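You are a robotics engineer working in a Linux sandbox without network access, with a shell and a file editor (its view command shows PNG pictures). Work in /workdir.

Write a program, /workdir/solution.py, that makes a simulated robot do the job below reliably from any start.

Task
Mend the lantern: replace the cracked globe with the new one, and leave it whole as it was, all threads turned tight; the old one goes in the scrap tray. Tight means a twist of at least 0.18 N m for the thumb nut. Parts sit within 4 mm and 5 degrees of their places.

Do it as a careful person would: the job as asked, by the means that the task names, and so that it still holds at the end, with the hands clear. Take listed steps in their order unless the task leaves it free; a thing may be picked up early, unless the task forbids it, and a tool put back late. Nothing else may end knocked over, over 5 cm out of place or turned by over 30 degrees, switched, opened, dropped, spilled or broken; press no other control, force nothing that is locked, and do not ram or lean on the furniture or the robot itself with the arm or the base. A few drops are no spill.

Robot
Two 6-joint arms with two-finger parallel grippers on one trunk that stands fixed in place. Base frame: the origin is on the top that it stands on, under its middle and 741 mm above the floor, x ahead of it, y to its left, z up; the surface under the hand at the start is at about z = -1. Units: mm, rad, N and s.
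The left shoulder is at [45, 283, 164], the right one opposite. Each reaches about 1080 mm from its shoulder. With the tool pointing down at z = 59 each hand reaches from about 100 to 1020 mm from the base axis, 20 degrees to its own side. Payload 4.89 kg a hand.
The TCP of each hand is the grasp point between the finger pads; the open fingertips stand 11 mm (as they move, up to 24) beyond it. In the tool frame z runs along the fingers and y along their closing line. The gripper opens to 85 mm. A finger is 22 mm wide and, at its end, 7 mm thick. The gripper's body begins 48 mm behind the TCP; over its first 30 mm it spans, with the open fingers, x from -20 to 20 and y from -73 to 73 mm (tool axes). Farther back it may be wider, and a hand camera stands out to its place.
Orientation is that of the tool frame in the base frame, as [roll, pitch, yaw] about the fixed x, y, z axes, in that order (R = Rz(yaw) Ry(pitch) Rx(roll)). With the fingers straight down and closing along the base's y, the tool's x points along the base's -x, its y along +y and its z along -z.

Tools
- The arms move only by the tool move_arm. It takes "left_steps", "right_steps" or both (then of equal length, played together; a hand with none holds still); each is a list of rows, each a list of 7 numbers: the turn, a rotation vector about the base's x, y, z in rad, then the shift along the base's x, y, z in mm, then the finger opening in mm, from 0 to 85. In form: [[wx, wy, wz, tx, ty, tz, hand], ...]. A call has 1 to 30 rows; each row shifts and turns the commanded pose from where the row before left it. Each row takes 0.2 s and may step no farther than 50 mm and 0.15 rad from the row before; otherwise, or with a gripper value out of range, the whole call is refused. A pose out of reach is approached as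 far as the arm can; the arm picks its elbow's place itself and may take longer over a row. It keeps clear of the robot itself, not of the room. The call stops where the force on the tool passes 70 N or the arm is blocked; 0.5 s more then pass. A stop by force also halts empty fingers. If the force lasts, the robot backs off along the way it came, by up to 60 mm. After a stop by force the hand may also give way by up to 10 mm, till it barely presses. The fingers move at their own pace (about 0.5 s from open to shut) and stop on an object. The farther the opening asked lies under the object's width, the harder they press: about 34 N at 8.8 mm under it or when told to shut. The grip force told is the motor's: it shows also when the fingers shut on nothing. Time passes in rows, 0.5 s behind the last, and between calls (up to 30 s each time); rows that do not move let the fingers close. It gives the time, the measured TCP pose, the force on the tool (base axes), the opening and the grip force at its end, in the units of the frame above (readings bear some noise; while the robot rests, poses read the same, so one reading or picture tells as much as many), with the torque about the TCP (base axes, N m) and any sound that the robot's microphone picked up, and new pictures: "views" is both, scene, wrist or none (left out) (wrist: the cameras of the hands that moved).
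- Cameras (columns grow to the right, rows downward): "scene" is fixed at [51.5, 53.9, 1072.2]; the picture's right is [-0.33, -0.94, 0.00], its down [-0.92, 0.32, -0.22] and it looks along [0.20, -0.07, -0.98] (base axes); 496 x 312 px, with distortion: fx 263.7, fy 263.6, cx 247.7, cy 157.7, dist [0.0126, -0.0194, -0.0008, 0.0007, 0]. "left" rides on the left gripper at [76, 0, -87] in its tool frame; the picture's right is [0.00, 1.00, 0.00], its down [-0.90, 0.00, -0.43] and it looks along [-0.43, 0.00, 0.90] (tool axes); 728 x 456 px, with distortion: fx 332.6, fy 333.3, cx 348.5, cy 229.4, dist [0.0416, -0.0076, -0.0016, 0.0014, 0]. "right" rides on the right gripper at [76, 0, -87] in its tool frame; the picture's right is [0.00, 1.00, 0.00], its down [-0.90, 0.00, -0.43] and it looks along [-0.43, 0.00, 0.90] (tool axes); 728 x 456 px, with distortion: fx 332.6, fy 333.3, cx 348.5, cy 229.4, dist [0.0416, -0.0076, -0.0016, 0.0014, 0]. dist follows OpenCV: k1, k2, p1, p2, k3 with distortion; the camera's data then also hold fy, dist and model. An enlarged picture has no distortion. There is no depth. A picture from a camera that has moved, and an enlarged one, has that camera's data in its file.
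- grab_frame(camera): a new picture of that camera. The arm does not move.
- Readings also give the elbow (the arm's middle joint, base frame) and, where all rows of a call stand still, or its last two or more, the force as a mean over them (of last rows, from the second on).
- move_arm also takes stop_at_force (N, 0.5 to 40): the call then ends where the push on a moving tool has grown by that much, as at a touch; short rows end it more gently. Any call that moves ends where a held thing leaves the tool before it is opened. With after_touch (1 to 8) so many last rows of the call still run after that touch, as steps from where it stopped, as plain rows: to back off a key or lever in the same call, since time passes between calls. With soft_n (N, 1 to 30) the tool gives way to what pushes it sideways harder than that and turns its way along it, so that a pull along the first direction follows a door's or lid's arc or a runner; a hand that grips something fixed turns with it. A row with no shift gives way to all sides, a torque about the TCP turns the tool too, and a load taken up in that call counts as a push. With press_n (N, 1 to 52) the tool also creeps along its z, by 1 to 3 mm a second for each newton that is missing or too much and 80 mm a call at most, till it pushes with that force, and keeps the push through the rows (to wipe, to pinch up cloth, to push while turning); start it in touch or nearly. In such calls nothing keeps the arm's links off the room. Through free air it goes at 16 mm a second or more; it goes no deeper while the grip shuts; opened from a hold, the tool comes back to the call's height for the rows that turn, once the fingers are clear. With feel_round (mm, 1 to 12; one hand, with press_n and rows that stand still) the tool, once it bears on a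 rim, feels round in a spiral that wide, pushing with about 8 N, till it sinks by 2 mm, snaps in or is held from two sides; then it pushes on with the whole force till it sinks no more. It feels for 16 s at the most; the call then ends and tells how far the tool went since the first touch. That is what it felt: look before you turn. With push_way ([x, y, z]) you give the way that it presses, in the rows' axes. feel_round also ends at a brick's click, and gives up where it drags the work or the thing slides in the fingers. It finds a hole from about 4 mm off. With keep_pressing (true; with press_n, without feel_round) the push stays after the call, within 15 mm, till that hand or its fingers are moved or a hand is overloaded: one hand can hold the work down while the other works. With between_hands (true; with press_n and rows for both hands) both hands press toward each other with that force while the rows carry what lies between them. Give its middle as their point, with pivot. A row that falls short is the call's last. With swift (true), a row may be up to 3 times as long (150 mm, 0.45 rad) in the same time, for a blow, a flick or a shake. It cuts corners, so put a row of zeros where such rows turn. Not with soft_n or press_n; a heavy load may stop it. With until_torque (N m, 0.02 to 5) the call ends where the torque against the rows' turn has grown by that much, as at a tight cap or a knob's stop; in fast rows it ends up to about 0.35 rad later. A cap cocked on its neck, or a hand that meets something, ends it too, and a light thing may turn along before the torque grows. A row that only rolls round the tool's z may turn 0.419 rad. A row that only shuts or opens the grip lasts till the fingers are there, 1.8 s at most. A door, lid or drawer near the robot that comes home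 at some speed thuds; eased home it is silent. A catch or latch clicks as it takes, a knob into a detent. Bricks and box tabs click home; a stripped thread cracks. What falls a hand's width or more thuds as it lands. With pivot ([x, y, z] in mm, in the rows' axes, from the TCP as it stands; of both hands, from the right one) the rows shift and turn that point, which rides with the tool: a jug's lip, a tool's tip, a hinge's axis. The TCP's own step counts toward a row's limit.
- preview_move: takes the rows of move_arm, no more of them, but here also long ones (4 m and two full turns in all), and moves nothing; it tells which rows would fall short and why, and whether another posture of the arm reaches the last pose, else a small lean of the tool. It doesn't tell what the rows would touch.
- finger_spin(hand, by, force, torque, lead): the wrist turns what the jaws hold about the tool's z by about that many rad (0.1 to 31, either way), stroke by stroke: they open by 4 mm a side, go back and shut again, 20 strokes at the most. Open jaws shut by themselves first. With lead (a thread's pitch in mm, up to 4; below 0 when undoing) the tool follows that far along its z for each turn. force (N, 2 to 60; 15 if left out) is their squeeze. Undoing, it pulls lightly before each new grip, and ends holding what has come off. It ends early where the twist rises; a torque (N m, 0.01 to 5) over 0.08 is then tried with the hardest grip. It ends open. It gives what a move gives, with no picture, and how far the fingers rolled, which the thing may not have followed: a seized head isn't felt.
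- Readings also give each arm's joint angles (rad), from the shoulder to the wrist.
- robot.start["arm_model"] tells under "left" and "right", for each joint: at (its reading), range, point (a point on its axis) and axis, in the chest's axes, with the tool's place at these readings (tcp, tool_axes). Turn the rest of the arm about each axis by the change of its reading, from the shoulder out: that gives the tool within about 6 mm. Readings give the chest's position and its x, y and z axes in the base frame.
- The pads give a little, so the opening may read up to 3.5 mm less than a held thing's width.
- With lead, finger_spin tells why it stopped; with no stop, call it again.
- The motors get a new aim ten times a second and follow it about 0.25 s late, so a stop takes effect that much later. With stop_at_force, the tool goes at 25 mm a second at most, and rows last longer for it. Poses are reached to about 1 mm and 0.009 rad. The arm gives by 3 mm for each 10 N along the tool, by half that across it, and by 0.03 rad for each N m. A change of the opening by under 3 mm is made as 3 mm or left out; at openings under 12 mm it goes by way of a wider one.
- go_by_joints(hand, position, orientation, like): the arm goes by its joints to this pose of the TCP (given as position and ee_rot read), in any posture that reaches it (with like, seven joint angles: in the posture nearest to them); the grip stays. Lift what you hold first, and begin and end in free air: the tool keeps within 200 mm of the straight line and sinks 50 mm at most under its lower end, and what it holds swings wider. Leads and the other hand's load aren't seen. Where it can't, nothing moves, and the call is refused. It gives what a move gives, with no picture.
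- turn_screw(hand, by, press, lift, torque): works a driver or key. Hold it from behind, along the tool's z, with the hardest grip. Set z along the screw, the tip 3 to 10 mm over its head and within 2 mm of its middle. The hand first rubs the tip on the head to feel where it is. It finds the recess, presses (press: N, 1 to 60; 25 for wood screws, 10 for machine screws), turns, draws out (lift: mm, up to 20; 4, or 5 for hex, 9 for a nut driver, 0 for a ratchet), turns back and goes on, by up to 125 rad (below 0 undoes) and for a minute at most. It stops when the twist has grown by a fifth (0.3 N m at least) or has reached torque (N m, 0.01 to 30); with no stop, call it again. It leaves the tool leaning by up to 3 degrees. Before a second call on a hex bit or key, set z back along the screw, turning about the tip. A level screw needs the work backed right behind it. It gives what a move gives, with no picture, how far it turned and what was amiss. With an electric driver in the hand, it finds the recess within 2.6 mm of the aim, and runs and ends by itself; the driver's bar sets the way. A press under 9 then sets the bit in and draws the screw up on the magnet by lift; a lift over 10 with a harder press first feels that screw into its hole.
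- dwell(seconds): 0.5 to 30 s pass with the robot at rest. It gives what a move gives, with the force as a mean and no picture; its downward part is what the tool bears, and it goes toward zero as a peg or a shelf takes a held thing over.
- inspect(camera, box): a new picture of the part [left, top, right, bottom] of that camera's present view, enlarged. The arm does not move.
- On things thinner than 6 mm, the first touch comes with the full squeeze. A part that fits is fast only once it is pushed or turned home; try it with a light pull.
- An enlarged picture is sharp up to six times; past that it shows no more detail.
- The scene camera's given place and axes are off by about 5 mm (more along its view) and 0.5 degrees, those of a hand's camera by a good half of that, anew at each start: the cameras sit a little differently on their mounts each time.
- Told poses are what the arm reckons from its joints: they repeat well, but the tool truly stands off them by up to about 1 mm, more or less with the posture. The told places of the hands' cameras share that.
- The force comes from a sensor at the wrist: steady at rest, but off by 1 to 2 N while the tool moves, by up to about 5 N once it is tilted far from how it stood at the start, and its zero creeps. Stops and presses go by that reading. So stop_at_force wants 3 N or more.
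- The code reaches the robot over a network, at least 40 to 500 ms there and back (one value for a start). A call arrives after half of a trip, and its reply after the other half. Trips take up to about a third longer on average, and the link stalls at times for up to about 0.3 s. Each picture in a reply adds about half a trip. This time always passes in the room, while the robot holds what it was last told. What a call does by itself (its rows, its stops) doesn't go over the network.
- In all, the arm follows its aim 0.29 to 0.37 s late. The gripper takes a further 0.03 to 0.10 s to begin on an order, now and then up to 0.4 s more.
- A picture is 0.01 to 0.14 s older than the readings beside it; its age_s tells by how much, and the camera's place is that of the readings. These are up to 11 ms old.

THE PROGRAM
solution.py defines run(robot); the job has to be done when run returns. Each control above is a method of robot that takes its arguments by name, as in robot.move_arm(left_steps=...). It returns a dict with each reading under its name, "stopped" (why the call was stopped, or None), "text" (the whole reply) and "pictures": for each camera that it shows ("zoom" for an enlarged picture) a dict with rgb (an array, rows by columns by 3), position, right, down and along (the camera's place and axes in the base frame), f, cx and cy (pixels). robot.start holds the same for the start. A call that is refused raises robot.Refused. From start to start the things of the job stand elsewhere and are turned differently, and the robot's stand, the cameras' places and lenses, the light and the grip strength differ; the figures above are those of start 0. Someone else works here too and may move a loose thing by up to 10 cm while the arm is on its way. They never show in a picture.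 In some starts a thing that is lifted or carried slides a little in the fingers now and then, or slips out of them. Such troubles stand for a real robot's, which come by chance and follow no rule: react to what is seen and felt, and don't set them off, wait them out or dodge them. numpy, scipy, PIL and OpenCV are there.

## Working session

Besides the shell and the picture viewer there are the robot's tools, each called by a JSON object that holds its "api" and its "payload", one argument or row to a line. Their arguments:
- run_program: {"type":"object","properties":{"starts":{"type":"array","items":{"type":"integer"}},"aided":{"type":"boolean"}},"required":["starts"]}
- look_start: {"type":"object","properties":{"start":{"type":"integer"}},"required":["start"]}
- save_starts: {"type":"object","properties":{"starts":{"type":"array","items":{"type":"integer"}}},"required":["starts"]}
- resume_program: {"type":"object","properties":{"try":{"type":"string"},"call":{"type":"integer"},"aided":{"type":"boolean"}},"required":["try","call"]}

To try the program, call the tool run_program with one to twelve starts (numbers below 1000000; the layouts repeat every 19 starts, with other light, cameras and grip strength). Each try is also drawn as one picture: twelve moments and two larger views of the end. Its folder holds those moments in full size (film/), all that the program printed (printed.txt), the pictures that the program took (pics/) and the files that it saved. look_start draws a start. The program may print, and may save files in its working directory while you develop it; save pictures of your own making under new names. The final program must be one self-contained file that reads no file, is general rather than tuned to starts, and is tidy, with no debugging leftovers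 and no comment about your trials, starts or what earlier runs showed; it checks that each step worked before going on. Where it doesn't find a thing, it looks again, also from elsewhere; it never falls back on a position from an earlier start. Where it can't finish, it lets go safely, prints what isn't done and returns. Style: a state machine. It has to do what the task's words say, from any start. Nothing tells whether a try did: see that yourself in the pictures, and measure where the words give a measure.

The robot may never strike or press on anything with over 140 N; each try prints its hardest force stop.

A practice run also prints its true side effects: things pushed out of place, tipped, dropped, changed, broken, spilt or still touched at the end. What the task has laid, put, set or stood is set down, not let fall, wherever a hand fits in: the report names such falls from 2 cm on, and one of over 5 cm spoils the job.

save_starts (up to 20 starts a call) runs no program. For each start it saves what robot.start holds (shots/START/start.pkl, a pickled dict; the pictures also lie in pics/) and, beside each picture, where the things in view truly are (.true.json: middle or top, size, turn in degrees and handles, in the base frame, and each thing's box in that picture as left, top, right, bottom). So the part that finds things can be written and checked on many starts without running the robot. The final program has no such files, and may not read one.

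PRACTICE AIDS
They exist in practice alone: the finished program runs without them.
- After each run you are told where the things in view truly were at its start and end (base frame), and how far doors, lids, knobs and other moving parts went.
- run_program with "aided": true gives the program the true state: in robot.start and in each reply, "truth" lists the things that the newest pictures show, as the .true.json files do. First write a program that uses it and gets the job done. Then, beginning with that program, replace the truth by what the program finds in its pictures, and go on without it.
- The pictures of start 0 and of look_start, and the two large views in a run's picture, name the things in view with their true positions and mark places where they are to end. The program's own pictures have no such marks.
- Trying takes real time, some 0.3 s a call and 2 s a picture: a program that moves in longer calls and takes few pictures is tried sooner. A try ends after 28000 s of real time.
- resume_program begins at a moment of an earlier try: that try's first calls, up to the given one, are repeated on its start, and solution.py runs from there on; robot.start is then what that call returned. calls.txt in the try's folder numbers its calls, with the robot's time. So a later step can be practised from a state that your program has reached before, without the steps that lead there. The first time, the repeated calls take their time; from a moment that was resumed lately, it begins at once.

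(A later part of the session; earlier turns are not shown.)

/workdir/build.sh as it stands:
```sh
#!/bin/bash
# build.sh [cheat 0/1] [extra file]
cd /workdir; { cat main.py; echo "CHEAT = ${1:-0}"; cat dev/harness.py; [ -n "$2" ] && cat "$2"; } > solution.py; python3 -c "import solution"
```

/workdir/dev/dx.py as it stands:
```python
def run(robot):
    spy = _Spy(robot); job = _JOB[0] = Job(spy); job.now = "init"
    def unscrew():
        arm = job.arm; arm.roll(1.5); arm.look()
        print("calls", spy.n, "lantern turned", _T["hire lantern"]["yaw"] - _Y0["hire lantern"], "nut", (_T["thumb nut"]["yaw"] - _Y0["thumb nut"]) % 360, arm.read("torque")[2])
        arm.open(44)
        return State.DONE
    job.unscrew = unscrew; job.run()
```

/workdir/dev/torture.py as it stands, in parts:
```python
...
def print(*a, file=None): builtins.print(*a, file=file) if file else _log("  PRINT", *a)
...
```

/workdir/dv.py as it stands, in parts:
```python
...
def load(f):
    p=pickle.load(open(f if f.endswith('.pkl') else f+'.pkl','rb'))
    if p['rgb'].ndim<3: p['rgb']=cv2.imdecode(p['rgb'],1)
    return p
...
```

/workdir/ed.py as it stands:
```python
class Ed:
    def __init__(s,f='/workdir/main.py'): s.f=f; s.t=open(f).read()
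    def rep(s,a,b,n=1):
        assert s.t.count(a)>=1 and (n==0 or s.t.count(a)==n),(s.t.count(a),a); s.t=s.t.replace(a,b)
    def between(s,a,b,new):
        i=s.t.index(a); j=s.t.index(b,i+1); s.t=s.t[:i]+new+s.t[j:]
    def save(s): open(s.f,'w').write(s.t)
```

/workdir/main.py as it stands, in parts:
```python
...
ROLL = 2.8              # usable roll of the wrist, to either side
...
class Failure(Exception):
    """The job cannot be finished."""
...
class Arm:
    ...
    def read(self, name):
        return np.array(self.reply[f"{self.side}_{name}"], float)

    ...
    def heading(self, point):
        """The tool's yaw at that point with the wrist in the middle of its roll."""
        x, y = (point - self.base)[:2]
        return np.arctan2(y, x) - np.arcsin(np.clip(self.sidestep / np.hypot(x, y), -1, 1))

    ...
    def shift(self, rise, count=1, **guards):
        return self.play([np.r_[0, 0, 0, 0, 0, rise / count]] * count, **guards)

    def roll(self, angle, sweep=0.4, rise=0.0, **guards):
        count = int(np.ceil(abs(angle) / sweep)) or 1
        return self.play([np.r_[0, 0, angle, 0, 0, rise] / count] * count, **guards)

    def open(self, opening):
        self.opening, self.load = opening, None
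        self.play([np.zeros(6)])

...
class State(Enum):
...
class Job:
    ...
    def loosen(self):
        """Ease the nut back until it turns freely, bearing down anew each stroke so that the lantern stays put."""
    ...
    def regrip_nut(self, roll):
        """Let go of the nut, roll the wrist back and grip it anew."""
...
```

```bash
cd /workdir && for s in 205 305 212 208; do echo "== $s"; awk '/STATE loosen/{f=1} f' runs/051_start$s/log.txt | grep -E "^    #[0-9]+ [0-9]+s [lr] 3 " | sed 's/.*j\([0-9.-]*\) F \[.*, \(.*\)\] T \(.*\) g \(.*\)/j\1 Fz \2 T \3 g \4/' | paste - - ; done; python3 - <<'EOF'
import pickle, glob
for s in (205, 305):
    out = []
    for f in sorted(glob.glob(f"/workdir/runs/051_start{s}/v*.pkl")):
        r = pickle.load(open(f, "rb"))
        if r["state"] in ("grasp", "loosen"): out.append(r["truth"]["thumb nut"]["yaw"] - r["truth"]["hire lantern"]["yaw"])
    print(s, out)
EOF
```

```text
== 205
j2.66 Fz 4.2 T -0.36 g 27.6 29.5  	j2.51 Fz 3.1 T -0.22 g 28.0 30.7  
j2.37 Fz 5.7 T -0.26 g 27.6 30.8  	j2.22 Fz 6.7 T -0.29 g 28.0 31.0  
j2.07 Fz 4.7 T -0.14 g 28.0 31.1  	j1.92 Fz 3.9 T -0.23 g 27.6 30.7  
j1.78 Fz 3.5 T -0.29 g 28.0 31.1  	j1.63 Fz 3.6 T -0.2 g 27.6 30.8  
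j1.49 Fz 4.0 T -0.36 g 27.6 31.2  	j1.34 Fz 5.4 T -0.25 g 28.0 31.0  
j1.19 Fz 2.3 T -0.18 g 27.6 31.0  	j1.05 Fz 2.5 T -0.34 g 27.6 31.3  
j0.90 Fz 4.4 T -0.24 g 28.0 30.7  	j0.76 Fz 3.7 T -0.25 g 27.6 30.7  
j0.62 Fz 3.7 T -0.33 g 27.6 31.0  	j0.47 Fz 6.4 T -0.22 g 27.6 30.3  
j0.32 Fz 4.5 T -0.09 g 27.6 31.0  	j0.17 Fz 6.3 T -0.03 g 27.6 31.0  
== 305
j2.65 Fz 4.6 T -0.25 g 27.5 36.8  	j2.51 Fz 4.5 T -0.22 g 27.9 37.3  
j2.37 Fz 4.7 T -0.26 g 27.5 37.0  	j2.22 Fz 4.8 T -0.37 g 27.5 36.7  
j2.08 Fz 4.4 T -0.2 g 27.9 37.1  	j1.92 Fz 6.6 T -0.14 g 27.5 36.9  
j1.78 Fz 6.9 T -0.29 g 27.5 37.0  	j1.63 Fz 4.9 T -0.19 g 27.5 36.3  
j1.48 Fz 4.1 T -0.36 g 27.3 36.6  	j1.33 Fz 4.7 T -0.31 g 27.5 36.7  
j1.18 Fz 6.8 T -0.2 g 27.5 36.5  	j1.03 Fz 6.9 T -0.07 g 27.5 36.6  
j0.88 Fz 5.2 T -0.03 g 27.5 37.1  	j0.73 Fz 7.8 T -0.04 g 27.5 36.6  
== 212
j2.66 Fz 7.2 T -0.18 g 27.5 30.5  	j2.51 Fz 7.3 T -0.27 g 28.1 30.7  
j2.37 Fz 5.0 T -0.13 g 27.5 32.2  	j2.22 Fz 5.3 T -0.33 g 27.5 31.9  
j2.07 Fz 8.1 T -0.22 g 27.5 31.6  	j1.92 Fz 5.8 T -0.2 g 28.1 31.7  
j1.77 Fz 4.9 T -0.2 g 27.5 32.0  	j1.62 Fz 3.9 T -0.21 g 28.1 32.0  
j1.48 Fz 7.6 T -0.16 g 27.5 31.6  	j1.33 Fz 4.3 T -0.36 g 27.5 31.6  
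j1.18 Fz 5.1 T -0.28 g 27.5 32.4  	j1.03 Fz 8.0 T -0.15 g 27.5 31.5  
j0.88 Fz 5.4 T -0.05 g 27.5 31.4  	j0.73 Fz 7.8 T -0.04 g 27.5 31.3  
== 208
j2.66 Fz 5.5 T -0.16 g 27.6 41.9  	j2.51 Fz 5.6 T -0.2 g 27.3 42.6  
j2.37 Fz 7.2 T -0.23 g 27.9 41.7  	j2.22 Fz 4.5 T -0.17 g 27.6 42.0  
j2.08 Fz 5.4 T -0.36 g 27.6 41.8  	j1.93 Fz 5.8 T -0.31 g 27.6 41.6  
j1.78 Fz 8.3 T -0.18 g 27.6 41.6  	j1.62 Fz 8.3 T -0.07 g 27.6 41.7  
j1.47 Fz 8.4 T -0.03 g 27.6 41.4  	j1.32 Fz 11.1 T -0.02 g 27.6 41.2  
205 [0.0, 1.0, 2.0, 1.0, 1.0, 3.0, 3.0, 4.0, 14.0, 118.0]
305 [0.0, 0.0, 2.0, 3.0, 3.0, 10.0, 27.0, 131.0]
```

```bash
cd /workdir && python3 - <<'EOF'
from ed import Ed
e = Ed()
e.rep('''arm.roll(0.15, sweep=0.05, rise=-0.5)''', '''arm.roll(0.3, rise=-0.5)''')
e.rep('''            self.regrip_nut(arm.yaw - arm.heading(arm.point))
''', '''            self.regrip_nut(-ROLL)
''')
e.save()
EOF
./build.sh 0 dev/dx.py && echo built
```

```text
built
```

{"api": "run_program", "payload": {
  "starts": [305,205,212,208],
  "aided": true
}}

```text
start 305: the program ran to its end; ended at 136 s after 88 calls; force stops 0; side effects: none; picture: runs/052_start305/film.png
truly, at the start (base frame, mm): hire lantern middle [394.0, -97.0, 98.0], turned -143.0 degrees; new globe middle [169.0, -38.0, 34.0], turned -151.0 degrees; lantern hood middle [394.0, -97.0, 169.0], turned -143.0 degrees; thumb nut middle [394.0, -97.0, 194.0], turned -143.0 degrees; cracked globe middle [394.0, -97.0, 114.0], turned -143.0 degrees; lantern leaflet middle [658.0, 25.0, 130.0], turned -84.0 degrees; scrap tray middle [319.0, 242.0, 12.0], turned -95.0 degrees
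truly, at the end (base frame, mm): hire lantern middle [395.0, -98.0, 98.0], turned -143.0 degrees; new globe middle [169.0, -38.0, 34.0], turned -151.0 degrees; lantern hood middle [395.0, -98.0, 169.0], turned -143.0 degrees; thumb nut middle [395.0, -98.0, 194.0], turned 1.0 degrees; cracked globe middle [395.0, -98.0, 114.0], turned -143.0 degrees; lantern leaflet middle [658.0, 25.0, 130.0], turned -84.0 degrees; scrap tray middle [319.0, 242.0, 12.0], turned -95.0 degrees
calls 87 lantern turned 0.0 nut 144.0 -0.04

start 205: the program ran to its end; ended at 145 s after 97 calls; force stops 0; side effects: none; picture: runs/052_start205/film.png
truly, at the start (base frame, mm): hire lantern middle [332.0, 147.0, 96.0], turned -72.0 degrees; new globe middle [109.0, -118.0, 32.0], turned 43.0 degrees; lantern hood middle [332.0, 147.0, 167.0], turned -72.0 degrees; thumb nut middle [332.0, 147.0, 192.0], turned -72.0 degrees; cracked globe middle [332.0, 147.0, 112.0], turned -72.0 degrees; scrap tray inside top [154.0, 96.0, -1.0], turned 103.0 degrees; lantern leaflet middle [574.0, 135.0, 127.0], turned -66.0 degrees
truly, at the end (base frame, mm): hire lantern middle [332.0, 148.0, 96.0], turned -71.0 degrees; new globe middle [109.0, -118.0, 32.0], turned 43.0 degrees; lantern hood middle [332.0, 147.0, 167.0], turned -71.0 degrees; thumb nut middle [332.0, 148.0, 192.0], turned 76.0 degrees; cracked globe middle [332.0, 147.0, 112.0], turned -71.0 degrees; scrap tray inside top [154.0, 96.0, -1.0], turned 103.0 degrees; lantern leaflet middle [574.0, 135.0, 127.0], turned -66.0 degrees; scrap tray middle [154.0, 96.0, 10.0], turned 103.0 degrees
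calls 96 lantern turned 1.0 nut 148.0 -0.02

start 212: the program ran to its end; ended at 120 s after 97 calls; force stops 0; side effects: none; picture: runs/052_start212/film.png
truly, at the start (base frame, mm): hire lantern middle [165.0, -57.0, 93.0], turned -112.0 degrees; new globe middle [360.0, -10.0, 29.0], turned 65.0 degrees; lantern hood middle [165.0, -57.0, 163.0], turned -112.0 degrees; thumb nut middle [165.0, -57.0, 188.0], turned -112.0 degrees; cracked globe middle [165.0, -57.0, 109.0], turned -112.0 degrees; scrap tray inside top [313.0, 241.0, -5.0], turned -98.0 degrees; lantern leaflet middle [624.0, 72.0, 124.0], turned -109.0 degrees; scrap tray middle [313.0, 241.0, 6.0], turned -98.0 degrees
truly, at the end (base frame, mm): hire lantern middle [165.0, -57.0, 93.0], turned -111.0 degrees; new globe middle [360.0, -10.0, 29.0], turned 65.0 degrees; lantern hood middle [165.0, -57.0, 163.0], turned -111.0 degrees; thumb nut middle [165.0, -57.0, 188.0], turned 29.0 degrees; cracked globe middle [165.0, -57.0, 109.0], turned -111.0 degrees; scrap tray inside top [313.0, 241.0, -5.0], turned -98.0 degrees; scrap tray middle [313.0, 241.0, 6.0], turned -98.0 degrees
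calls 96 lantern turned 1.0 nut 141.0 -0.04

start 208: the program ran to its end; ended at 139 s after 97 calls; force stops 0; side effects: none; picture: runs/052_start208/film.png
truly, at the start (base frame, mm): hire lantern middle [248.0, -97.0, 93.0], turned -162.0 degrees; new globe middle [282.0, -364.0, 29.0], turned 34.0 degrees; lantern hood middle [248.0, -97.0, 163.0], turned -162.0 degrees; thumb nut middle [248.0, -97.0, 188.0], turned -162.0 degrees; cracked globe middle [248.0, -97.0, 109.0], turned -162.0 degrees; lantern leaflet middle [464.0, 10.0, 124.0], turned -83.0 degrees
truly, at the end (base frame, mm): hire lantern middle [249.0, -98.0, 93.0], turned -153.0 degrees; new globe middle [282.0, -364.0, 29.0], turned 34.0 degrees; lantern hood middle [249.0, -98.0, 163.0], turned -153.0 degrees; thumb nut middle [249.0, -98.0, 189.0], turned -4.0 degrees; cracked globe middle [249.0, -98.0, 109.0], turned -153.0 degrees; scrap tray inside top [227.0, 119.0, -5.0], turned -91.0 degrees; lantern leaflet middle [464.0, 10.0, 124.0], turned -83.0 degrees; scrap tray middle [227.0, 119.0, 6.0], turned -91.0 degrees
calls 96 lantern turned 9.0 nut 158.0 -0.05
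```

```bash
cd /workdir && cat > ls.sh <<'EOS'
#!/bin/bash
for d in "$@"; do echo "== $d"; awk '/STATE loosen/{f=1} /STATE unscrew/{exit} f' $d/log.txt | grep -E "^    #" | sed 's/.*, \([0-9.]*\)\] j\([0-9.-]*\) F \[.*, \(.*\)\] T \(.*\) g \(.*\)/\1 \2 \3 \4 \5/' | awk '$5<30 && p-$2>0.1{printf "[z%s Fz%s T%s] ", $1,$3,$4; g=$6} {p=$2} END{print "grip", g}'
python3 - $d <<'EOF'
import pickle, glob, sys
out = []
for f in sorted(glob.glob(sys.argv[1] + "/v*.pkl")):
    r = pickle.load(open(f, "rb"))
    if r["state"] in ("loosen",): out.append((r["truth"]["thumb nut"]["yaw"] - r["truth"]["hire lantern"]["yaw"], r["truth"]["hire lantern"]["yaw"]))
print(out)
EOF
done
EOS
chmod +x ls.sh; ./ls.sh runs/052_*
```

```text
== runs/052_start205
[z210.6 Fz3.6 T-0.3] [z210.1 Fz3.8 T-0.3] [z210.0 Fz3.8 T-0.28] [z210.0 Fz4.0 T-0.04] [z210.6 Fz5.0 T-0.04] [z210.6 Fz6.8 T-0.01] [z211.0 Fz0.4 T-0.02] grip 30.7
[(8.0, -72.0), (28.0, -72.0), (147.0, -71.0)]
== runs/052_start208
[z206.4 Fz3.2 T-0.19] [z205.6 Fz4.4 T-0.31] [z206.5 Fz5.3 T-0.25] [z206.5 Fz7.3 T-0.02] [z206.9 Fz5.8 T-0.04] [z206.7 Fz7.5 T-0.02] [z207.0 Fz0.2 T-0.05] grip 42.1
[(0.0, -153.0), (29.0, -153.0), (149.0, -153.0)]
== runs/052_start212
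[z206.8 Fz3.9 T-0.29] [z205.8 Fz3.9 T-0.28] [z206.5 Fz3.4 T-0.3] [z206.3 Fz5.3 T-0.15] [z207.3 Fz7.9 T-0.04] [z207.3 Fz8.7 T-0.03] [z207.5 Fz3.0 T-0.04] grip 31.6
[(3.0, -111.0), (19.0, -111.0), (140.0, -111.0)]
== runs/052_start305
[z213.0 Fz4.3 T-0.3] [z212.8 Fz5.4 T-0.08] [z213.7 Fz7.6 T-0.05] [z213.8 Fz7.8 T-0.03] [z214.0 Fz-0.1 T-0.04] grip 36.4
[(24.0, -143.0), (144.0, -143.0)]
```

```bash
cd /workdir && python3 - <<'EOF'
from ed import Ed
e = Ed()
e.between('''    def loosen(self):''', '''    def unscrew(self):''', '''    def loosen(self):
        """Break the nut loose in short, brisk strokes, bearing down anew for each so that the lantern stays put."""
        arm = self.arm

        def turns_freely():
            arm.roll(0.4, rise=-0.5)
            return zero - arm.read("torque")[2] < 0.12

        for _ in range(16):
            zero = arm.read("torque")[2]
            arm.shift(-3)
            loose = all(turns_freely() for _ in range(2))
            self.regrip_nut(-ROLL)
            if loose:
                return State.UNSCREW
        raise Failure("the thumb nut does not come loose")

''')
e.save()
EOF
./build.sh 0 dev/dx.py && echo built
```

```text
built
```

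{"api": "run_program", "payload": {
  "starts": [305,205,212,208,204,210,213,214,215,216],
  "aided": true
}}

```text
start 305: the program ran to its end; ended at 142 s after 92 calls; force stops 0; side effects: none; picture: runs/053_start305/film.png
truly, at the start (base frame, mm): hire lantern middle [394.0, -97.0, 98.0], turned -143.0 degrees; new globe middle [169.0, -38.0, 34.0], turned -151.0 degrees; lantern hood middle [394.0, -97.0, 169.0], turned -143.0 degrees; thumb nut middle [394.0, -97.0, 194.0], turned -143.0 degrees; cracked globe middle [394.0, -97.0, 114.0], turned -143.0 degrees; lantern leaflet middle [658.0, 25.0, 130.0], turned -84.0 degrees; scrap tray middle [319.0, 242.0, 12.0], turned -95.0 degrees
truly, at the end (base frame, mm): hire lantern middle [394.0, -97.0, 98.0], turned -143.0 degrees; new globe middle [169.0, -38.0, 34.0], turned -151.0 degrees; lantern hood middle [394.0, -98.0, 169.0], turned -143.0 degrees; thumb nut middle [394.0, -97.0, 194.0], turned 2.0 degrees; cracked globe middle [394.0, -98.0, 114.0], turned -143.0 degrees; lantern leaflet middle [658.0, 25.0, 130.0], turned -84.0 degrees; scrap tray middle [319.0, 242.0, 12.0], turned -95.0 degrees
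calls 91 lantern turned 0.0 nut 145.0 -0.02

start 205: the program ran to its end; ended at 139 s after 92 calls; force stops 0; side effects: none; picture: runs/053_start205/film.png
truly, at the start (base frame, mm): hire lantern middle [332.0, 147.0, 96.0], turned -72.0 degrees; new globe middle [109.0, -118.0, 32.0], turned 43.0 degrees; lantern hood middle [332.0, 147.0, 167.0], turned -72.0 degrees; thumb nut middle [332.0, 147.0, 192.0], turned -72.0 degrees; cracked globe middle [332.0, 147.0, 112.0], turned -72.0 degrees; scrap tray inside top [154.0, 96.0, -1.0], turned 103.0 degrees; lantern leaflet middle [574.0, 135.0, 127.0], turned -66.0 degrees
truly, at the end (base frame, mm): hire lantern middle [332.0, 148.0, 96.0], turned -72.0 degrees; new globe middle [109.0, -118.0, 32.0], turned 43.0 degrees; lantern hood middle [332.0, 148.0, 167.0], turned -72.0 degrees; thumb nut middle [332.0, 147.0, 192.0], turned 72.0 degrees; cracked globe middle [332.0, 148.0, 112.0], turned -72.0 degrees; scrap tray inside top [154.0, 96.0, -1.0], turned 103.0 degrees; lantern leaflet middle [574.0, 135.0, 127.0], turned -66.0 degrees; scrap tray middle [154.0, 96.0, 10.0], turned 103.0 degrees
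calls 91 lantern turned 0.0 nut 144.0 -0.04

start 212: the program ran to its end; ended at 116 s after 92 calls; force stops 0; side effects: none; picture: runs/053_start212/film.png
truly, at the start (base frame, mm): hire lantern middle [165.0, -57.0, 93.0], turned -112.0 degrees; new globe middle [360.0, -10.0, 29.0], turned 65.0 degrees; lantern hood middle [165.0, -57.0, 163.0], turned -112.0 degrees; thumb nut middle [165.0, -57.0, 188.0], turned -112.0 degrees; cracked globe middle [165.0, -57.0, 109.0], turned -112.0 degrees; scrap tray inside top [313.0, 241.0, -5.0], turned -98.0 degrees; lantern leaflet middle [624.0, 72.0, 124.0], turned -109.0 degrees; scrap tray middle [313.0, 241.0, 6.0], turned -98.0 degrees
truly, at the end (base frame, mm): hire lantern middle [165.0, -57.0, 93.0], turned -111.0 degrees; new globe middle [360.0, -10.0, 29.0], turned 65.0 degrees; lantern hood middle [165.0, -57.0, 163.0], turned -111.0 degrees; thumb nut middle [165.0, -57.0, 188.0], turned 28.0 degrees; cracked globe middle [165.0, -57.0, 109.0], turned -111.0 degrees; scrap tray inside top [313.0, 241.0, -5.0], turned -98.0 degrees; scrap tray middle [313.0, 241.0, 6.0], turned -98.0 degrees
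calls 91 lantern turned 1.0 nut 140.0 -0.03

start 208: the program ran to its end; ended at 236 s after 180 calls; force stops 0; side effects: none; picture: runs/053_start208/film.png
truly, at the start (base frame, mm): hire lantern middle [248.0, -97.0, 93.0], turned -162.0 degrees; new globe middle [282.0, -364.0, 29.0], turned 34.0 degrees; lantern hood middle [248.0, -97.0, 163.0], turned -162.0 degrees; thumb nut middle [248.0, -97.0, 188.0], turned -162.0 degrees; cracked globe middle [248.0, -97.0, 109.0], turned -162.0 degrees; lantern leaflet middle [464.0, 10.0, 124.0], turned -83.0 degrees
truly, at the end (base frame, mm): hire lantern middle [248.0, -98.0, 93.0], turned -160.0 degrees; new globe middle [282.0, -364.0, 29.0], turned 34.0 degrees; lantern hood middle [248.0, -98.0, 163.0], turned -160.0 degrees; thumb nut middle [248.0, -98.0, 189.0], turned -9.0 degrees; cracked globe middle [248.0, -98.0, 109.0], turned -160.0 degrees; lantern leaflet middle [464.0, 10.0, 124.0], turned -83.0 degrees; scrap tray middle [227.0, 119.0, 6.0], turned -91.0 degrees
calls 179 lantern turned 2.0 nut 153.0 -0.03

start 204: the program ran to its end; ended at 121 s after 92 calls; force stops 0; side effects: none; picture: runs/053_start204/film.png
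truly, at the start (base frame, mm): hire lantern middle [245.0, -16.0, 98.0], turned -136.0 degrees; new globe middle [193.0, -225.0, 34.0], turned -95.0 degrees; lantern hood middle [245.0, -16.0, 169.0], turned -136.0 degrees; thumb nut middle [245.0, -16.0, 194.0], turned -136.0 degrees; cracked globe middle [245.0, -16.0, 114.0], turned -136.0 degrees; scrap tray inside top [310.0, 155.0, 1.0], turned -104.0 degrees; lantern leaflet middle [475.0, -192.0, 129.0], turned -97.0 degrees; scrap tray middle [310.0, 155.0, 12.0], turned -104.0 degrees
truly, at the end (base frame, mm): hire lantern middle [245.0, -16.0, 98.0], turned -136.0 degrees; new globe middle [193.0, -225.0, 34.0], turned -95.0 degrees; lantern hood middle [245.0, -16.0, 169.0], turned -136.0 degrees; thumb nut middle [245.0, -16.0, 194.0], turned 5.0 degrees; scrap tray inside top [310.0, 155.0, 1.0], turned -104.0 degrees; scrap tray middle [310.0, 155.0, 12.0], turned -104.0 degrees; lantern leaflet middle [475.0, -192.0, 129.0], turned -97.0 degrees
calls 91 lantern turned 0.0 nut 140.0 -0.01

start 210: the program ran to its end; ended at 148 s after 92 calls; force stops 0; side effects: none; picture: runs/053_start210/film.png
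truly, at the start (base frame, mm): hire lantern middle [394.0, -97.0, 100.0], turned -143.0 degrees; new globe middle [169.0, -38.0, 36.0], turned -151.0 degrees; lantern hood middle [394.0, -97.0, 170.0], turned -143.0 degrees; thumb nut middle [394.0, -97.0, 195.0], turned -143.0 degrees; cracked globe middle [394.0, -97.0, 116.0], turned -143.0 degrees; scrap tray inside top [319.0, 242.0, 2.0], turned -95.0 degrees; lantern leaflet middle [658.0, 25.0, 131.0], turned -84.0 degrees
truly, at the end (base frame, mm): hire lantern middle [394.0, -97.0, 100.0], turned -143.0 degrees; new globe middle [169.0, -38.0, 36.0], turned -151.0 degrees; lantern hood middle [394.0, -97.0, 170.0], turned -143.0 degrees; thumb nut middle [394.0, -97.0, 195.0], turned 3.0 degrees; cracked globe middle [394.0, -97.0, 116.0], turned -143.0 degrees; scrap tray inside top [319.0, 242.0, 2.0], turned -95.0 degrees; lantern leaflet middle [658.0, 25.0, 131.0], turned -84.0 degrees; scrap tray middle [319.0, 242.0, 13.0], turned -95.0 degrees
calls 91 lantern turned 0.0 nut 146.0 -0.05

start 213: the program ran to its end; ended at 117 s after 92 calls; force stops 0; side effects: none; picture: runs/053_start213/film.png
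truly, at the start (base frame, mm): hire lantern middle [274.0, -41.0, 98.0], turned -142.0 degrees; new globe middle [220.0, -255.0, 34.0], turned 0.0 degrees; lantern hood middle [274.0, -41.0, 168.0], turned -142.0 degrees; thumb nut middle [274.0, -41.0, 193.0], turned -142.0 degrees; cracked globe middle [274.0, -41.0, 114.0], turned -142.0 degrees; scrap tray inside top [213.0, 146.0, 0.0], turned -82.0 degrees; lantern leaflet middle [584.0, -112.0, 129.0], turned -87.0 degrees
truly, at the end (base frame, mm): hire lantern middle [274.0, -41.0, 98.0], turned -142.0 degrees; new globe middle [220.0, -255.0, 34.0], turned 0.0 degrees; lantern hood middle [274.0, -41.0, 168.0], turned -142.0 degrees; thumb nut middle [274.0, -41.0, 193.0], turned 0.0 degrees; cracked globe middle [274.0, -41.0, 114.0], turned -142.0 degrees; scrap tray middle [213.0, 146.0, 11.0], turned -82.0 degrees; lantern leaflet middle [584.0, -112.0, 129.0], turned -87.0 degrees
calls 91 lantern turned 0.0 nut 142.0 -0.03

start 214: the program ran to its end; ended at 129 s after 92 calls; force stops 0; side effects: none; picture: runs/053_start214/film.png
truly, at the start (base frame, mm): hire lantern middle [203.0, -76.0, 97.0], turned -84.0 degrees; new globe middle [236.0, -282.0, 33.0], turned 155.0 degrees; lantern hood middle [203.0, -76.0, 168.0], turned -84.0 degrees; thumb nut middle [203.0, -76.0, 193.0], turned -84.0 degrees; scrap tray inside top [213.0, 207.0, 0.0], turned -86.0 degrees; enamel mug middle [677.0, -486.0, 36.0], turned -80.0 degrees; lantern leaflet middle [490.0, -136.0, 128.0], turned -95.0 degrees
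truly, at the end (base frame, mm): hire lantern middle [203.0, -76.0, 97.0], turned -84.0 degrees; new globe middle [236.0, -282.0, 33.0], turned 155.0 degrees; lantern hood middle [202.0, -77.0, 168.0], turned -84.0 degrees; thumb nut middle [203.0, -76.0, 193.0], turned 51.0 degrees; scrap tray inside top [213.0, 207.0, 0.0], turned -86.0 degrees; lantern leaflet middle [490.0, -136.0, 128.0], turned -95.0 degrees; scrap tray middle [213.0, 207.0, 11.0], turned -86.0 degrees
calls 91 lantern turned 0.0 nut 135.0 -0.03

start 215: the program ran to its end; ended at 132 s after 100 calls; force stops 0; side effects: none; picture: runs/053_start215/film.png
truly, at the start (base frame, mm): hire lantern middle [153.0, -80.0, 97.0], turned -82.0 degrees; new globe middle [320.0, -59.0, 33.0], turned 54.0 degrees; lantern hood middle [153.0, -80.0, 167.0], turned -82.0 degrees; thumb nut middle [153.0, -80.0, 192.0], turned -82.0 degrees; scrap tray inside top [293.0, 154.0, -1.0], turned -97.0 degrees; lantern leaflet middle [520.0, -74.0, 128.0], turned -111.0 degrees
truly, at the end (base frame, mm): hire lantern middle [154.0, -80.0, 97.0], turned -79.0 degrees; new globe middle [320.0, -59.0, 33.0], turned 54.0 degrees; lantern hood middle [154.0, -81.0, 167.0], turned -79.0 degrees; thumb nut middle [154.0, -80.0, 193.0], turned 54.0 degrees; scrap tray inside top [293.0, 154.0, -1.0], turned -97.0 degrees; scrap tray middle [293.0, 154.0, 10.0], turned -97.0 degrees; lantern leaflet middle [520.0, -74.0, 128.0], turned -111.0 degrees
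calls 99 lantern turned 3.0 nut 136.0 -0.02

start 216: the program ran to its end; ended at 120 s after 92 calls; force stops 0; side effects: none; picture: runs/053_start216/film.png
truly, at the start (base frame, mm): hire lantern middle [203.0, 98.0, 101.0], turned -119.0 degrees; new globe middle [205.0, -189.0, 37.0], turned 165.0 degrees; lantern hood middle [203.0, 98.0, 172.0], turned -119.0 degrees; thumb nut middle [203.0, 98.0, 197.0], turned -119.0 degrees; cracked globe middle [203.0, 98.0, 117.0], turned -119.0 degrees; scrap tray inside top [186.0, 275.0, 4.0], turned -76.0 degrees
truly, at the end (base frame, mm): hire lantern middle [203.0, 98.0, 101.0], turned -119.0 degrees; new globe middle [205.0, -189.0, 37.0], turned 165.0 degrees; lantern hood middle [203.0, 98.0, 172.0], turned -119.0 degrees; thumb nut middle [203.0, 98.0, 197.0], turned 16.0 degrees; cracked globe middle [203.0, 98.0, 117.0], turned -119.0 degrees; scrap tray inside top [186.0, 275.0, 4.0], turned -76.0 degrees; scrap tray middle [186.0, 275.0, 15.0], turned -76.0 degrees; lantern leaflet middle [480.0, 0.0, 133.0], turned -80.0 degrees
calls 91 lantern turned 0.0 nut 135.0 -0.01
```

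```bash
cd /workdir && ./ls.sh runs/053_*
```

```text
== runs/053_start204
[z211.2 Fz5.5 T-0.29] [z211.7 Fz9.8 T-0.02] [z211.7 Fz10.1 T-0.04] [z212.1 Fz-0.5 T-0.01] grip 32.4
[(10.0, -136.0), (54.0, -136.0), (140.0, -136.0)]
== runs/053_start205
[z210.7 Fz6.0 T-0.24] [z210.4 Fz7.0 T-0.03] [z210.5 Fz8.9 T-0.04] [z210.8 Fz0.1 T-0.04] grip 30.8
[(13.0, -72.0), (58.0, -72.0), (144.0, -72.0)]
== runs/053_start208
[z205.9 Fz4.8 T-0.31] [z205.2 Fz3.4 T-0.32] [z205.6 Fz5.6 T-0.32] [z205.6 Fz4.1 T-0.26] [z205.2 Fz5.6 T-0.32] [z205.9 Fz5.2 T-0.31] [z205.8 Fz5.3 T-0.32] [z205.3 Fz5.9 T-0.36] [z205.1 Fz4.7 T-0.3] [z205.5 Fz6.1 T-0.31] [z205.9 Fz4.6 T-0.32] [z206.1 Fz7.4 T-0.15] [z207.0 Fz11.0 T-0.02] [z207.5 Fz11.0 T-0.03] [z207.2 Fz0.7 T-0.03] grip 41.8
[(0.0, -162.0), (0.0, -162.0), (0.0, -162.0), (1.0, -162.0), (1.0, -162.0), (1.0, -162.0), (1.0, -162.0), (1.0, -162.0), (1.0, -162.0), (1.0, -162.0), (1.0, -161.0), (19.0, -160.0), (65.0, -160.0), (151.0, -160.0)]
== runs/053_start210
[z213.8 Fz7.0 T-0.23] [z214.5 Fz10.2 T-0.02] [z214.6 Fz10.2 T-0.04] [z214.2 Fz0.2 T-0.05] grip 31.4
[(15.0, -143.0), (60.0, -143.0), (146.0, -143.0)]
== runs/053_start212
[z206.6 Fz6.3 T-0.29] [z207.6 Fz8.1 T-0.03] [z207.6 Fz11.1 T-0.04] [z208.0 Fz2.4 T-0.03] grip 31.3
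[(10.0, -112.0), (52.0, -111.0), (139.0, -111.0)]
== runs/053_start213
[z211.1 Fz6.8 T-0.27] [z212.6 Fz7.6 T-0.03] [z212.6 Fz10.1 T-0.04] [z213.1 Fz0.3 T-0.03] grip 35.3
[(11.0, -142.0), (56.0, -142.0), (142.0, -142.0)]
== runs/053_start214
[z211.5 Fz6.1 T-0.21] [z210.4 Fz8.1 T-0.04] [z210.4 Fz7.6 T-0.01] [z211.9 Fz0.0 T-0.03] grip 40.0
[(13.0, -84.0), (50.0, -84.0), (135.0, -84.0)]
== runs/053_start215
[z209.5 Fz4.5 T-0.36] [z209.3 Fz5.5 T-0.21] [z210.1 Fz6.1 T-0.09] [z210.1 Fz8.0 T-0.03] [z210.8 Fz0.1 T-0.02] grip 30.9
[(1.0, -79.0), (8.0, -79.0), (47.0, -79.0), (133.0, -79.0)]
== runs/053_start216
[z215.1 Fz5.4 T-0.34] [z215.7 Fz6.2 T-0.06] [z215.7 Fz9.3 T-0.01] [z216.2 Fz0.0 T-0.01] grip 37.0
[(6.0, -119.0), (48.0, -119.0), (135.0, -119.0)]
== runs/053_start305
[z211.4 Fz6.7 T-0.22] [z212.5 Fz7.5 T-0.03] [z212.5 Fz10.1 T-0.04] [z212.8 Fz-0.5 T-0.02] grip 36.9
[(13.0, -143.0), (58.0, -143.0), (145.0, -143.0)]
```

```bash
cd /workdir && python3 - <<'EOF'
from ed import Ed
e = Ed()
e.rep('''        for _ in range(16):
            zero = arm.read("torque")[2]
            arm.shift(-3)
            loose = all(turns_freely() for _ in range(2))
            self.regrip_nut(-ROLL)
''', '''        for stroke in range(1, 21):
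            zero = arm.read("torque")[2]
            arm.shift(-3)
            loose = all(turns_freely() for _ in range(2))
            self.regrip_nut(0.15 * stroke - ROLL)       # each time on another part of the knurl
''')
e.save()
EOF
./build.sh 0 dev/dx.py && echo built
```

```text
built
```

{"api": "run_program", "payload": {
  "starts": [208,215,217,218,219,220,221,222],
  "aided": true
}}

```text
start 208: the program ran to its end; ended at 152 s after 108 calls; force stops 0; side effects: none; picture: runs/054_start208/film.png
truly, at the start (base frame, mm): hire lantern middle [248.0, -97.0, 93.0], turned -162.0 degrees; new globe middle [282.0, -364.0, 29.0], turned 34.0 degrees; lantern hood middle [248.0, -97.0, 163.0], turned -162.0 degrees; thumb nut middle [248.0, -97.0, 188.0], turned -162.0 degrees; cracked globe middle [248.0, -97.0, 109.0], turned -162.0 degrees; lantern leaflet middle [464.0, 10.0, 124.0], turned -83.0 degrees
truly, at the end (base frame, mm): hire lantern middle [249.0, -98.0, 93.0], turned -161.0 degrees; new globe middle [282.0, -364.0, 29.0], turned 34.0 degrees; lantern hood middle [249.0, -98.0, 163.0], turned -161.0 degrees; thumb nut middle [249.0, -98.0, 189.0], turned -12.0 degrees; cracked globe middle [249.0, -98.0, 109.0], turned -161.0 degrees; scrap tray inside top [227.0, 119.0, -5.0], turned -91.0 degrees; lantern leaflet middle [464.0, 10.0, 124.0], turned -83.0 degrees; scrap tray middle [227.0, 119.0, 6.0], turned -91.0 degrees
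calls 107 lantern turned 1.0 nut 150.0 -0.02

start 215: the program ran to its end; ended at 132 s after 100 calls; force stops 0; side effects: none; picture: runs/054_start215/film.png
truly, at the start (base frame, mm): hire lantern middle [153.0, -80.0, 97.0], turned -82.0 degrees; new globe middle [320.0, -59.0, 33.0], turned 54.0 degrees; lantern hood middle [153.0, -80.0, 167.0], turned -82.0 degrees; thumb nut middle [153.0, -80.0, 192.0], turned -82.0 degrees; scrap tray inside top [293.0, 154.0, -1.0], turned -97.0 degrees; lantern leaflet middle [520.0, -74.0, 128.0], turned -111.0 degrees
truly, at the end (base frame, mm): hire lantern middle [153.0, -80.0, 97.0], turned -81.0 degrees; new globe middle [320.0, -59.0, 33.0], turned 54.0 degrees; lantern hood middle [153.0, -80.0, 167.0], turned -81.0 degrees; thumb nut middle [153.0, -80.0, 193.0], turned 64.0 degrees; scrap tray inside top [293.0, 154.0, -1.0], turned -97.0 degrees; scrap tray middle [293.0, 154.0, 10.0], turned -97.0 degrees; lantern leaflet middle [520.0, -74.0, 128.0], turned -111.0 degrees
calls 99 lantern turned 1.0 nut 146.0 -0.02

start 217: the program ran to its end; ended at 130 s after 100 calls; force stops 0; side effects: none; picture: runs/054_start217/film.png
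truly, at the start (base frame, mm): hire lantern middle [287.0, -173.0, 100.0], turned 176.0 degrees; new globe middle [55.0, -138.0, 36.0], turned -141.0 degrees; lantern hood middle [287.0, -173.0, 171.0], turned 176.0 degrees; thumb nut middle [287.0, -173.0, 196.0], turned 176.0 degrees; cracked globe middle [287.0, -173.0, 116.0], turned 176.0 degrees; scrap tray inside top [300.0, 131.0, 3.0], turned -104.0 degrees; lantern leaflet middle [469.0, -204.0, 131.0], turned -102.0 degrees; enamel mug middle [537.0, -668.0, 39.0], turned -98.0 degrees
truly, at the end (base frame, mm): hire lantern middle [287.0, -173.0, 100.0], turned 176.0 degrees; new globe middle [55.0, -138.0, 36.0], turned -141.0 degrees; lantern hood middle [287.0, -173.0, 171.0], turned 176.0 degrees; thumb nut middle [287.0, -173.0, 196.0], turned -35.0 degrees; cracked globe middle [287.0, -173.0, 116.0], turned 176.0 degrees; scrap tray inside top [300.0, 131.0, 3.0], turned -104.0 degrees; lantern leaflet middle [469.0, -204.0, 131.0], turned -102.0 degrees; scrap tray middle [300.0, 131.0, 14.0], turned -104.0 degrees
calls 99 lantern turned 0.0 nut 149.0 -0.04

start 218: the program ran to its end; ended at 118 s after 92 calls; force stops 0; side effects: none; picture: runs/054_start218/film.png
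truly, at the start (base frame, mm): hire lantern middle [186.0, -14.0, 100.0], turned -118.0 degrees; new globe middle [391.0, 66.0, 36.0], turned 93.0 degrees; lantern hood middle [186.0, -14.0, 171.0], turned -118.0 degrees; thumb nut middle [186.0, -14.0, 196.0], turned -118.0 degrees; cracked globe middle [186.0, -14.0, 116.0], turned -118.0 degrees; scrap tray inside top [339.0, 232.0, 3.0], turned -102.0 degrees; lantern leaflet middle [604.0, -70.0, 131.0], turned -100.0 degrees
truly, at the end (base frame, mm): hire lantern middle [186.0, -14.0, 100.0], turned -118.0 degrees; new globe middle [391.0, 66.0, 36.0], turned 93.0 degrees; lantern hood middle [186.0, -14.0, 171.0], turned -118.0 degrees; thumb nut middle [186.0, -14.0, 196.0], turned 25.0 degrees; cracked globe middle [186.0, -14.0, 116.0], turned -118.0 degrees; scrap tray inside top [339.0, 232.0, 3.0], turned -102.0 degrees; scrap tray middle [339.0, 232.0, 14.0], turned -102.0 degrees; lantern leaflet middle [604.0, -70.0, 131.0], turned -100.0 degrees
calls 91 lantern turned 0.0 nut 143.0 -0.02

start 219: the program ran to its end; ended at 142 s after 100 calls; force stops 0; side effects: none; picture: runs/054_start219/film.png
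truly, at the start (base frame, mm): hire lantern middle [368.0, -61.0, 97.0], turned -103.0 degrees; new globe middle [221.0, -178.0, 33.0], turned -173.0 degrees; lantern hood middle [368.0, -61.0, 168.0], turned -103.0 degrees; thumb nut middle [368.0, -61.0, 193.0], turned -103.0 degrees; cracked globe middle [368.0, -61.0, 113.0], turned -103.0 degrees; scrap tray inside top [336.0, 151.0, 0.0], turned -100.0 degrees; enamel mug middle [623.0, -632.0, 36.0], turned -94.0 degrees; lantern leaflet middle [547.0, -81.0, 128.0], turned -98.0 degrees
truly, at the end (base frame, mm): hire lantern middle [367.0, -61.0, 97.0], turned -103.0 degrees; new globe middle [221.0, -178.0, 33.0], turned -173.0 degrees; lantern hood middle [367.0, -62.0, 168.0], turned -103.0 degrees; thumb nut middle [367.0, -61.0, 193.0], turned 49.0 degrees; cracked globe middle [367.0, -62.0, 113.0], turned -103.0 degrees; scrap tray inside top [336.0, 151.0, 0.0], turned -100.0 degrees; lantern leaflet middle [547.0, -81.0, 128.0], turned -98.0 degrees; scrap tray middle [336.0, 151.0, 11.0], turned -100.0 degrees
calls 99 lantern turned 0.0 nut 152.0 -0.04

start 220: the program ran to its end; ended at 127 s after 100 calls; force stops 0; side effects: none; picture: runs/054_start220/film.png
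truly, at the start (base frame, mm): hire lantern middle [269.0, 121.0, 99.0], turned -101.0 degrees; new globe middle [333.0, -30.0, 35.0], turned -52.0 degrees; lantern hood middle [269.0, 121.0, 170.0], turned -101.0 degrees; thumb nut middle [269.0, 121.0, 195.0], turned -101.0 degrees; cracked globe middle [269.0, 121.0, 115.0], turned -101.0 degrees; lantern leaflet middle [598.0, 89.0, 131.0], turned -68.0 degrees
truly, at the end (base frame, mm): hire lantern middle [269.0, 121.0, 99.0], turned -101.0 degrees; new globe middle [333.0, -30.0, 35.0], turned -52.0 degrees; lantern hood middle [269.0, 121.0, 170.0], turned -101.0 degrees; thumb nut middle [269.0, 121.0, 195.0], turned 32.0 degrees; cracked globe middle [269.0, 121.0, 115.0], turned -101.0 degrees; scrap tray inside top [293.0, 292.0, 2.0], turned -89.0 degrees; scrap tray middle [293.0, 292.0, 13.0], turned -89.0 degrees; lantern leaflet middle [598.0, 89.0, 131.0], turned -68.0 degrees
calls 99 lantern turned 0.0 nut 133.0 -0.04

start 221: the program ran to its end; ended at 124 s after 100 calls; force stops 0; side effects: none; picture: runs/054_start221/film.png
truly, at the start (base frame, mm): hire lantern middle [330.0, -117.0, 101.0], turned -106.0 degrees; new globe middle [348.0, -302.0, 37.0], turned 84.0 degrees; lantern hood middle [330.0, -117.0, 171.0], turned -106.0 degrees; thumb nut middle [330.0, -117.0, 196.0], turned -106.0 degrees; cracked globe middle [330.0, -117.0, 117.0], turned -106.0 degrees; scrap tray inside top [310.0, 99.0, 3.0], turned -92.0 degrees; lantern leaflet middle [636.0, -250.0, 132.0], turned -106.0 degrees; scrap tray middle [310.0, 99.0, 14.0], turned -92.0 degrees
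truly, at the end (base frame, mm): hire lantern middle [330.0, -117.0, 101.0], turned -106.0 degrees; new globe middle [348.0, -302.0, 37.0], turned 84.0 degrees; lantern hood middle [330.0, -117.0, 171.0], turned -106.0 degrees; thumb nut middle [330.0, -117.0, 197.0], turned 44.0 degrees; cracked globe middle [330.0, -117.0, 117.0], turned -106.0 degrees; scrap tray inside top [310.0, 99.0, 3.0], turned -92.0 degrees; scrap tray middle [310.0, 99.0, 14.0], turned -92.0 degrees; lantern leaflet middle [636.0, -250.0, 132.0], turned -106.0 degrees
calls 99 lantern turned 0.0 nut 150.0 -0.04

start 222: the program ran to its end; ended at 114 s after 92 calls; force stops 0; side effects: none; picture: runs/054_start222/film.png
truly, at the start (base frame, mm): hire lantern middle [294.0, 56.0, 94.0], turned -168.0 degrees; new globe middle [270.0, -110.0, 30.0], turned -31.0 degrees; lantern hood middle [294.0, 56.0, 164.0], turned -168.0 degrees; thumb nut middle [294.0, 56.0, 189.0], turned -168.0 degrees; cracked globe middle [294.0, 56.0, 110.0], turned -168.0 degrees; scrap tray inside top [341.0, 252.0, -4.0], turned -99.0 degrees; lantern leaflet middle [637.0, -67.0, 125.0], turned -88.0 degrees
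truly, at the end (base frame, mm): hire lantern middle [294.0, 56.0, 94.0], turned -168.0 degrees; new globe middle [270.0, -110.0, 30.0], turned -31.0 degrees; lantern hood middle [294.0, 56.0, 164.0], turned -168.0 degrees; thumb nut middle [294.0, 56.0, 190.0], turned -18.0 degrees; cracked globe middle [294.0, 56.0, 110.0], turned -168.0 degrees; scrap tray inside top [341.0, 252.0, -4.0], turned -99.0 degrees; scrap tray middle [341.0, 252.0, 7.0], turned -99.0 degrees; lantern leaflet middle [637.0, -67.0, 125.0], turned -88.0 degrees
calls 91 lantern turned 0.0 nut 149.0 -0.02
```

```bash
cd /workdir && ./ls.sh runs/054_*
```

```text
== runs/054_start208
[z206.1 Fz6.7 T-0.29] [z205.6 Fz5.2 T-0.29] [z206.1 Fz7.4 T-0.16] [z206.8 Fz7.5 T-0.04] [z206.4 Fz10.2 T-0.04] [z206.9 Fz0.7 T-0.02] grip 41.5
[(0.0, -162.0), (5.0, -161.0), (19.0, -161.0), (63.0, -161.0), (149.0, -161.0)]
== runs/054_start215
[z210.2 Fz6.8 T-0.35] [z209.9 Fz6.6 T-0.22] [z211.1 Fz10.4 T-0.03] [z211.2 Fz11.1 T-0.02] [z210.5 Fz0.3 T-0.02] grip 30.9
[(2.0, -81.0), (14.0, -81.0), (59.0, -81.0), (145.0, -81.0)]
== runs/054_start217
[z214.5 Fz6.4 T-0.31] [z214.0 Fz6.2 T-0.17] [z214.6 Fz10.8 T-0.05] [z214.6 Fz10.9 T-0.04] [z214.7 Fz-0.2 T-0.04] grip 37.0
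[(-355.0, 176.0), (-342.0, 176.0), (-297.0, 176.0), (-211.0, 176.0)]
== runs/054_start218
[z214.5 Fz7.5 T-0.2] [z214.8 Fz7.6 T-0.03] [z214.8 Fz10.5 T-0.03] [z215.0 Fz2.9 T-0.02] grip 35.1
[(16.0, -118.0), (56.0, -118.0), (143.0, -118.0)]
== runs/054_start219
[z210.0 Fz5.4 T-0.32] [z209.8 Fz6.2 T-0.16] [z211.1 Fz6.4 T-0.04] [z211.0 Fz10.2 T-0.05] [z210.7 Fz0.7 T-0.04] grip 34.8
[(7.0, -103.0), (20.0, -103.0), (66.0, -103.0), (152.0, -103.0)]
== runs/054_start220
[z213.3 Fz4.7 T-0.34] [z212.2 Fz4.3 T-0.27] [z212.6 Fz5.0 T-0.09] [z212.7 Fz6.9 T-0.02] [z214.6 Fz2.6 T-0.04] grip 29.0
[(2.0, -101.0), (11.0, -101.0), (47.0, -101.0), (133.0, -101.0)]
== runs/054_start221
[z214.2 Fz5.3 T-0.32] [z215.2 Fz7.4 T-0.16] [z215.0 Fz7.7 T-0.03] [z215.1 Fz9.6 T-0.03] [z215.8 Fz0.1 T-0.04] grip 33.6
[(7.0, -106.0), (18.0, -106.0), (64.0, -106.0), (150.0, -106.0)]
== runs/054_start222
[z206.5 Fz9.6 T-0.16] [z207.5 Fz10.1 T-0.05] [z207.6 Fz9.3 T-0.03] [z207.6 Fz2.6 T-0.02] grip 36.7
[(18.0, -168.0), (63.0, -168.0), (149.0, -168.0)]
```

```bash
cd /workdir && cp main.py main_v7.py && cp main.py solution.py && python3 -c "import solution" && awk 'length>120{print FNR}' solution.py; grep -ciE "truth|pickle|harness" solution.py
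```

```text
0
```

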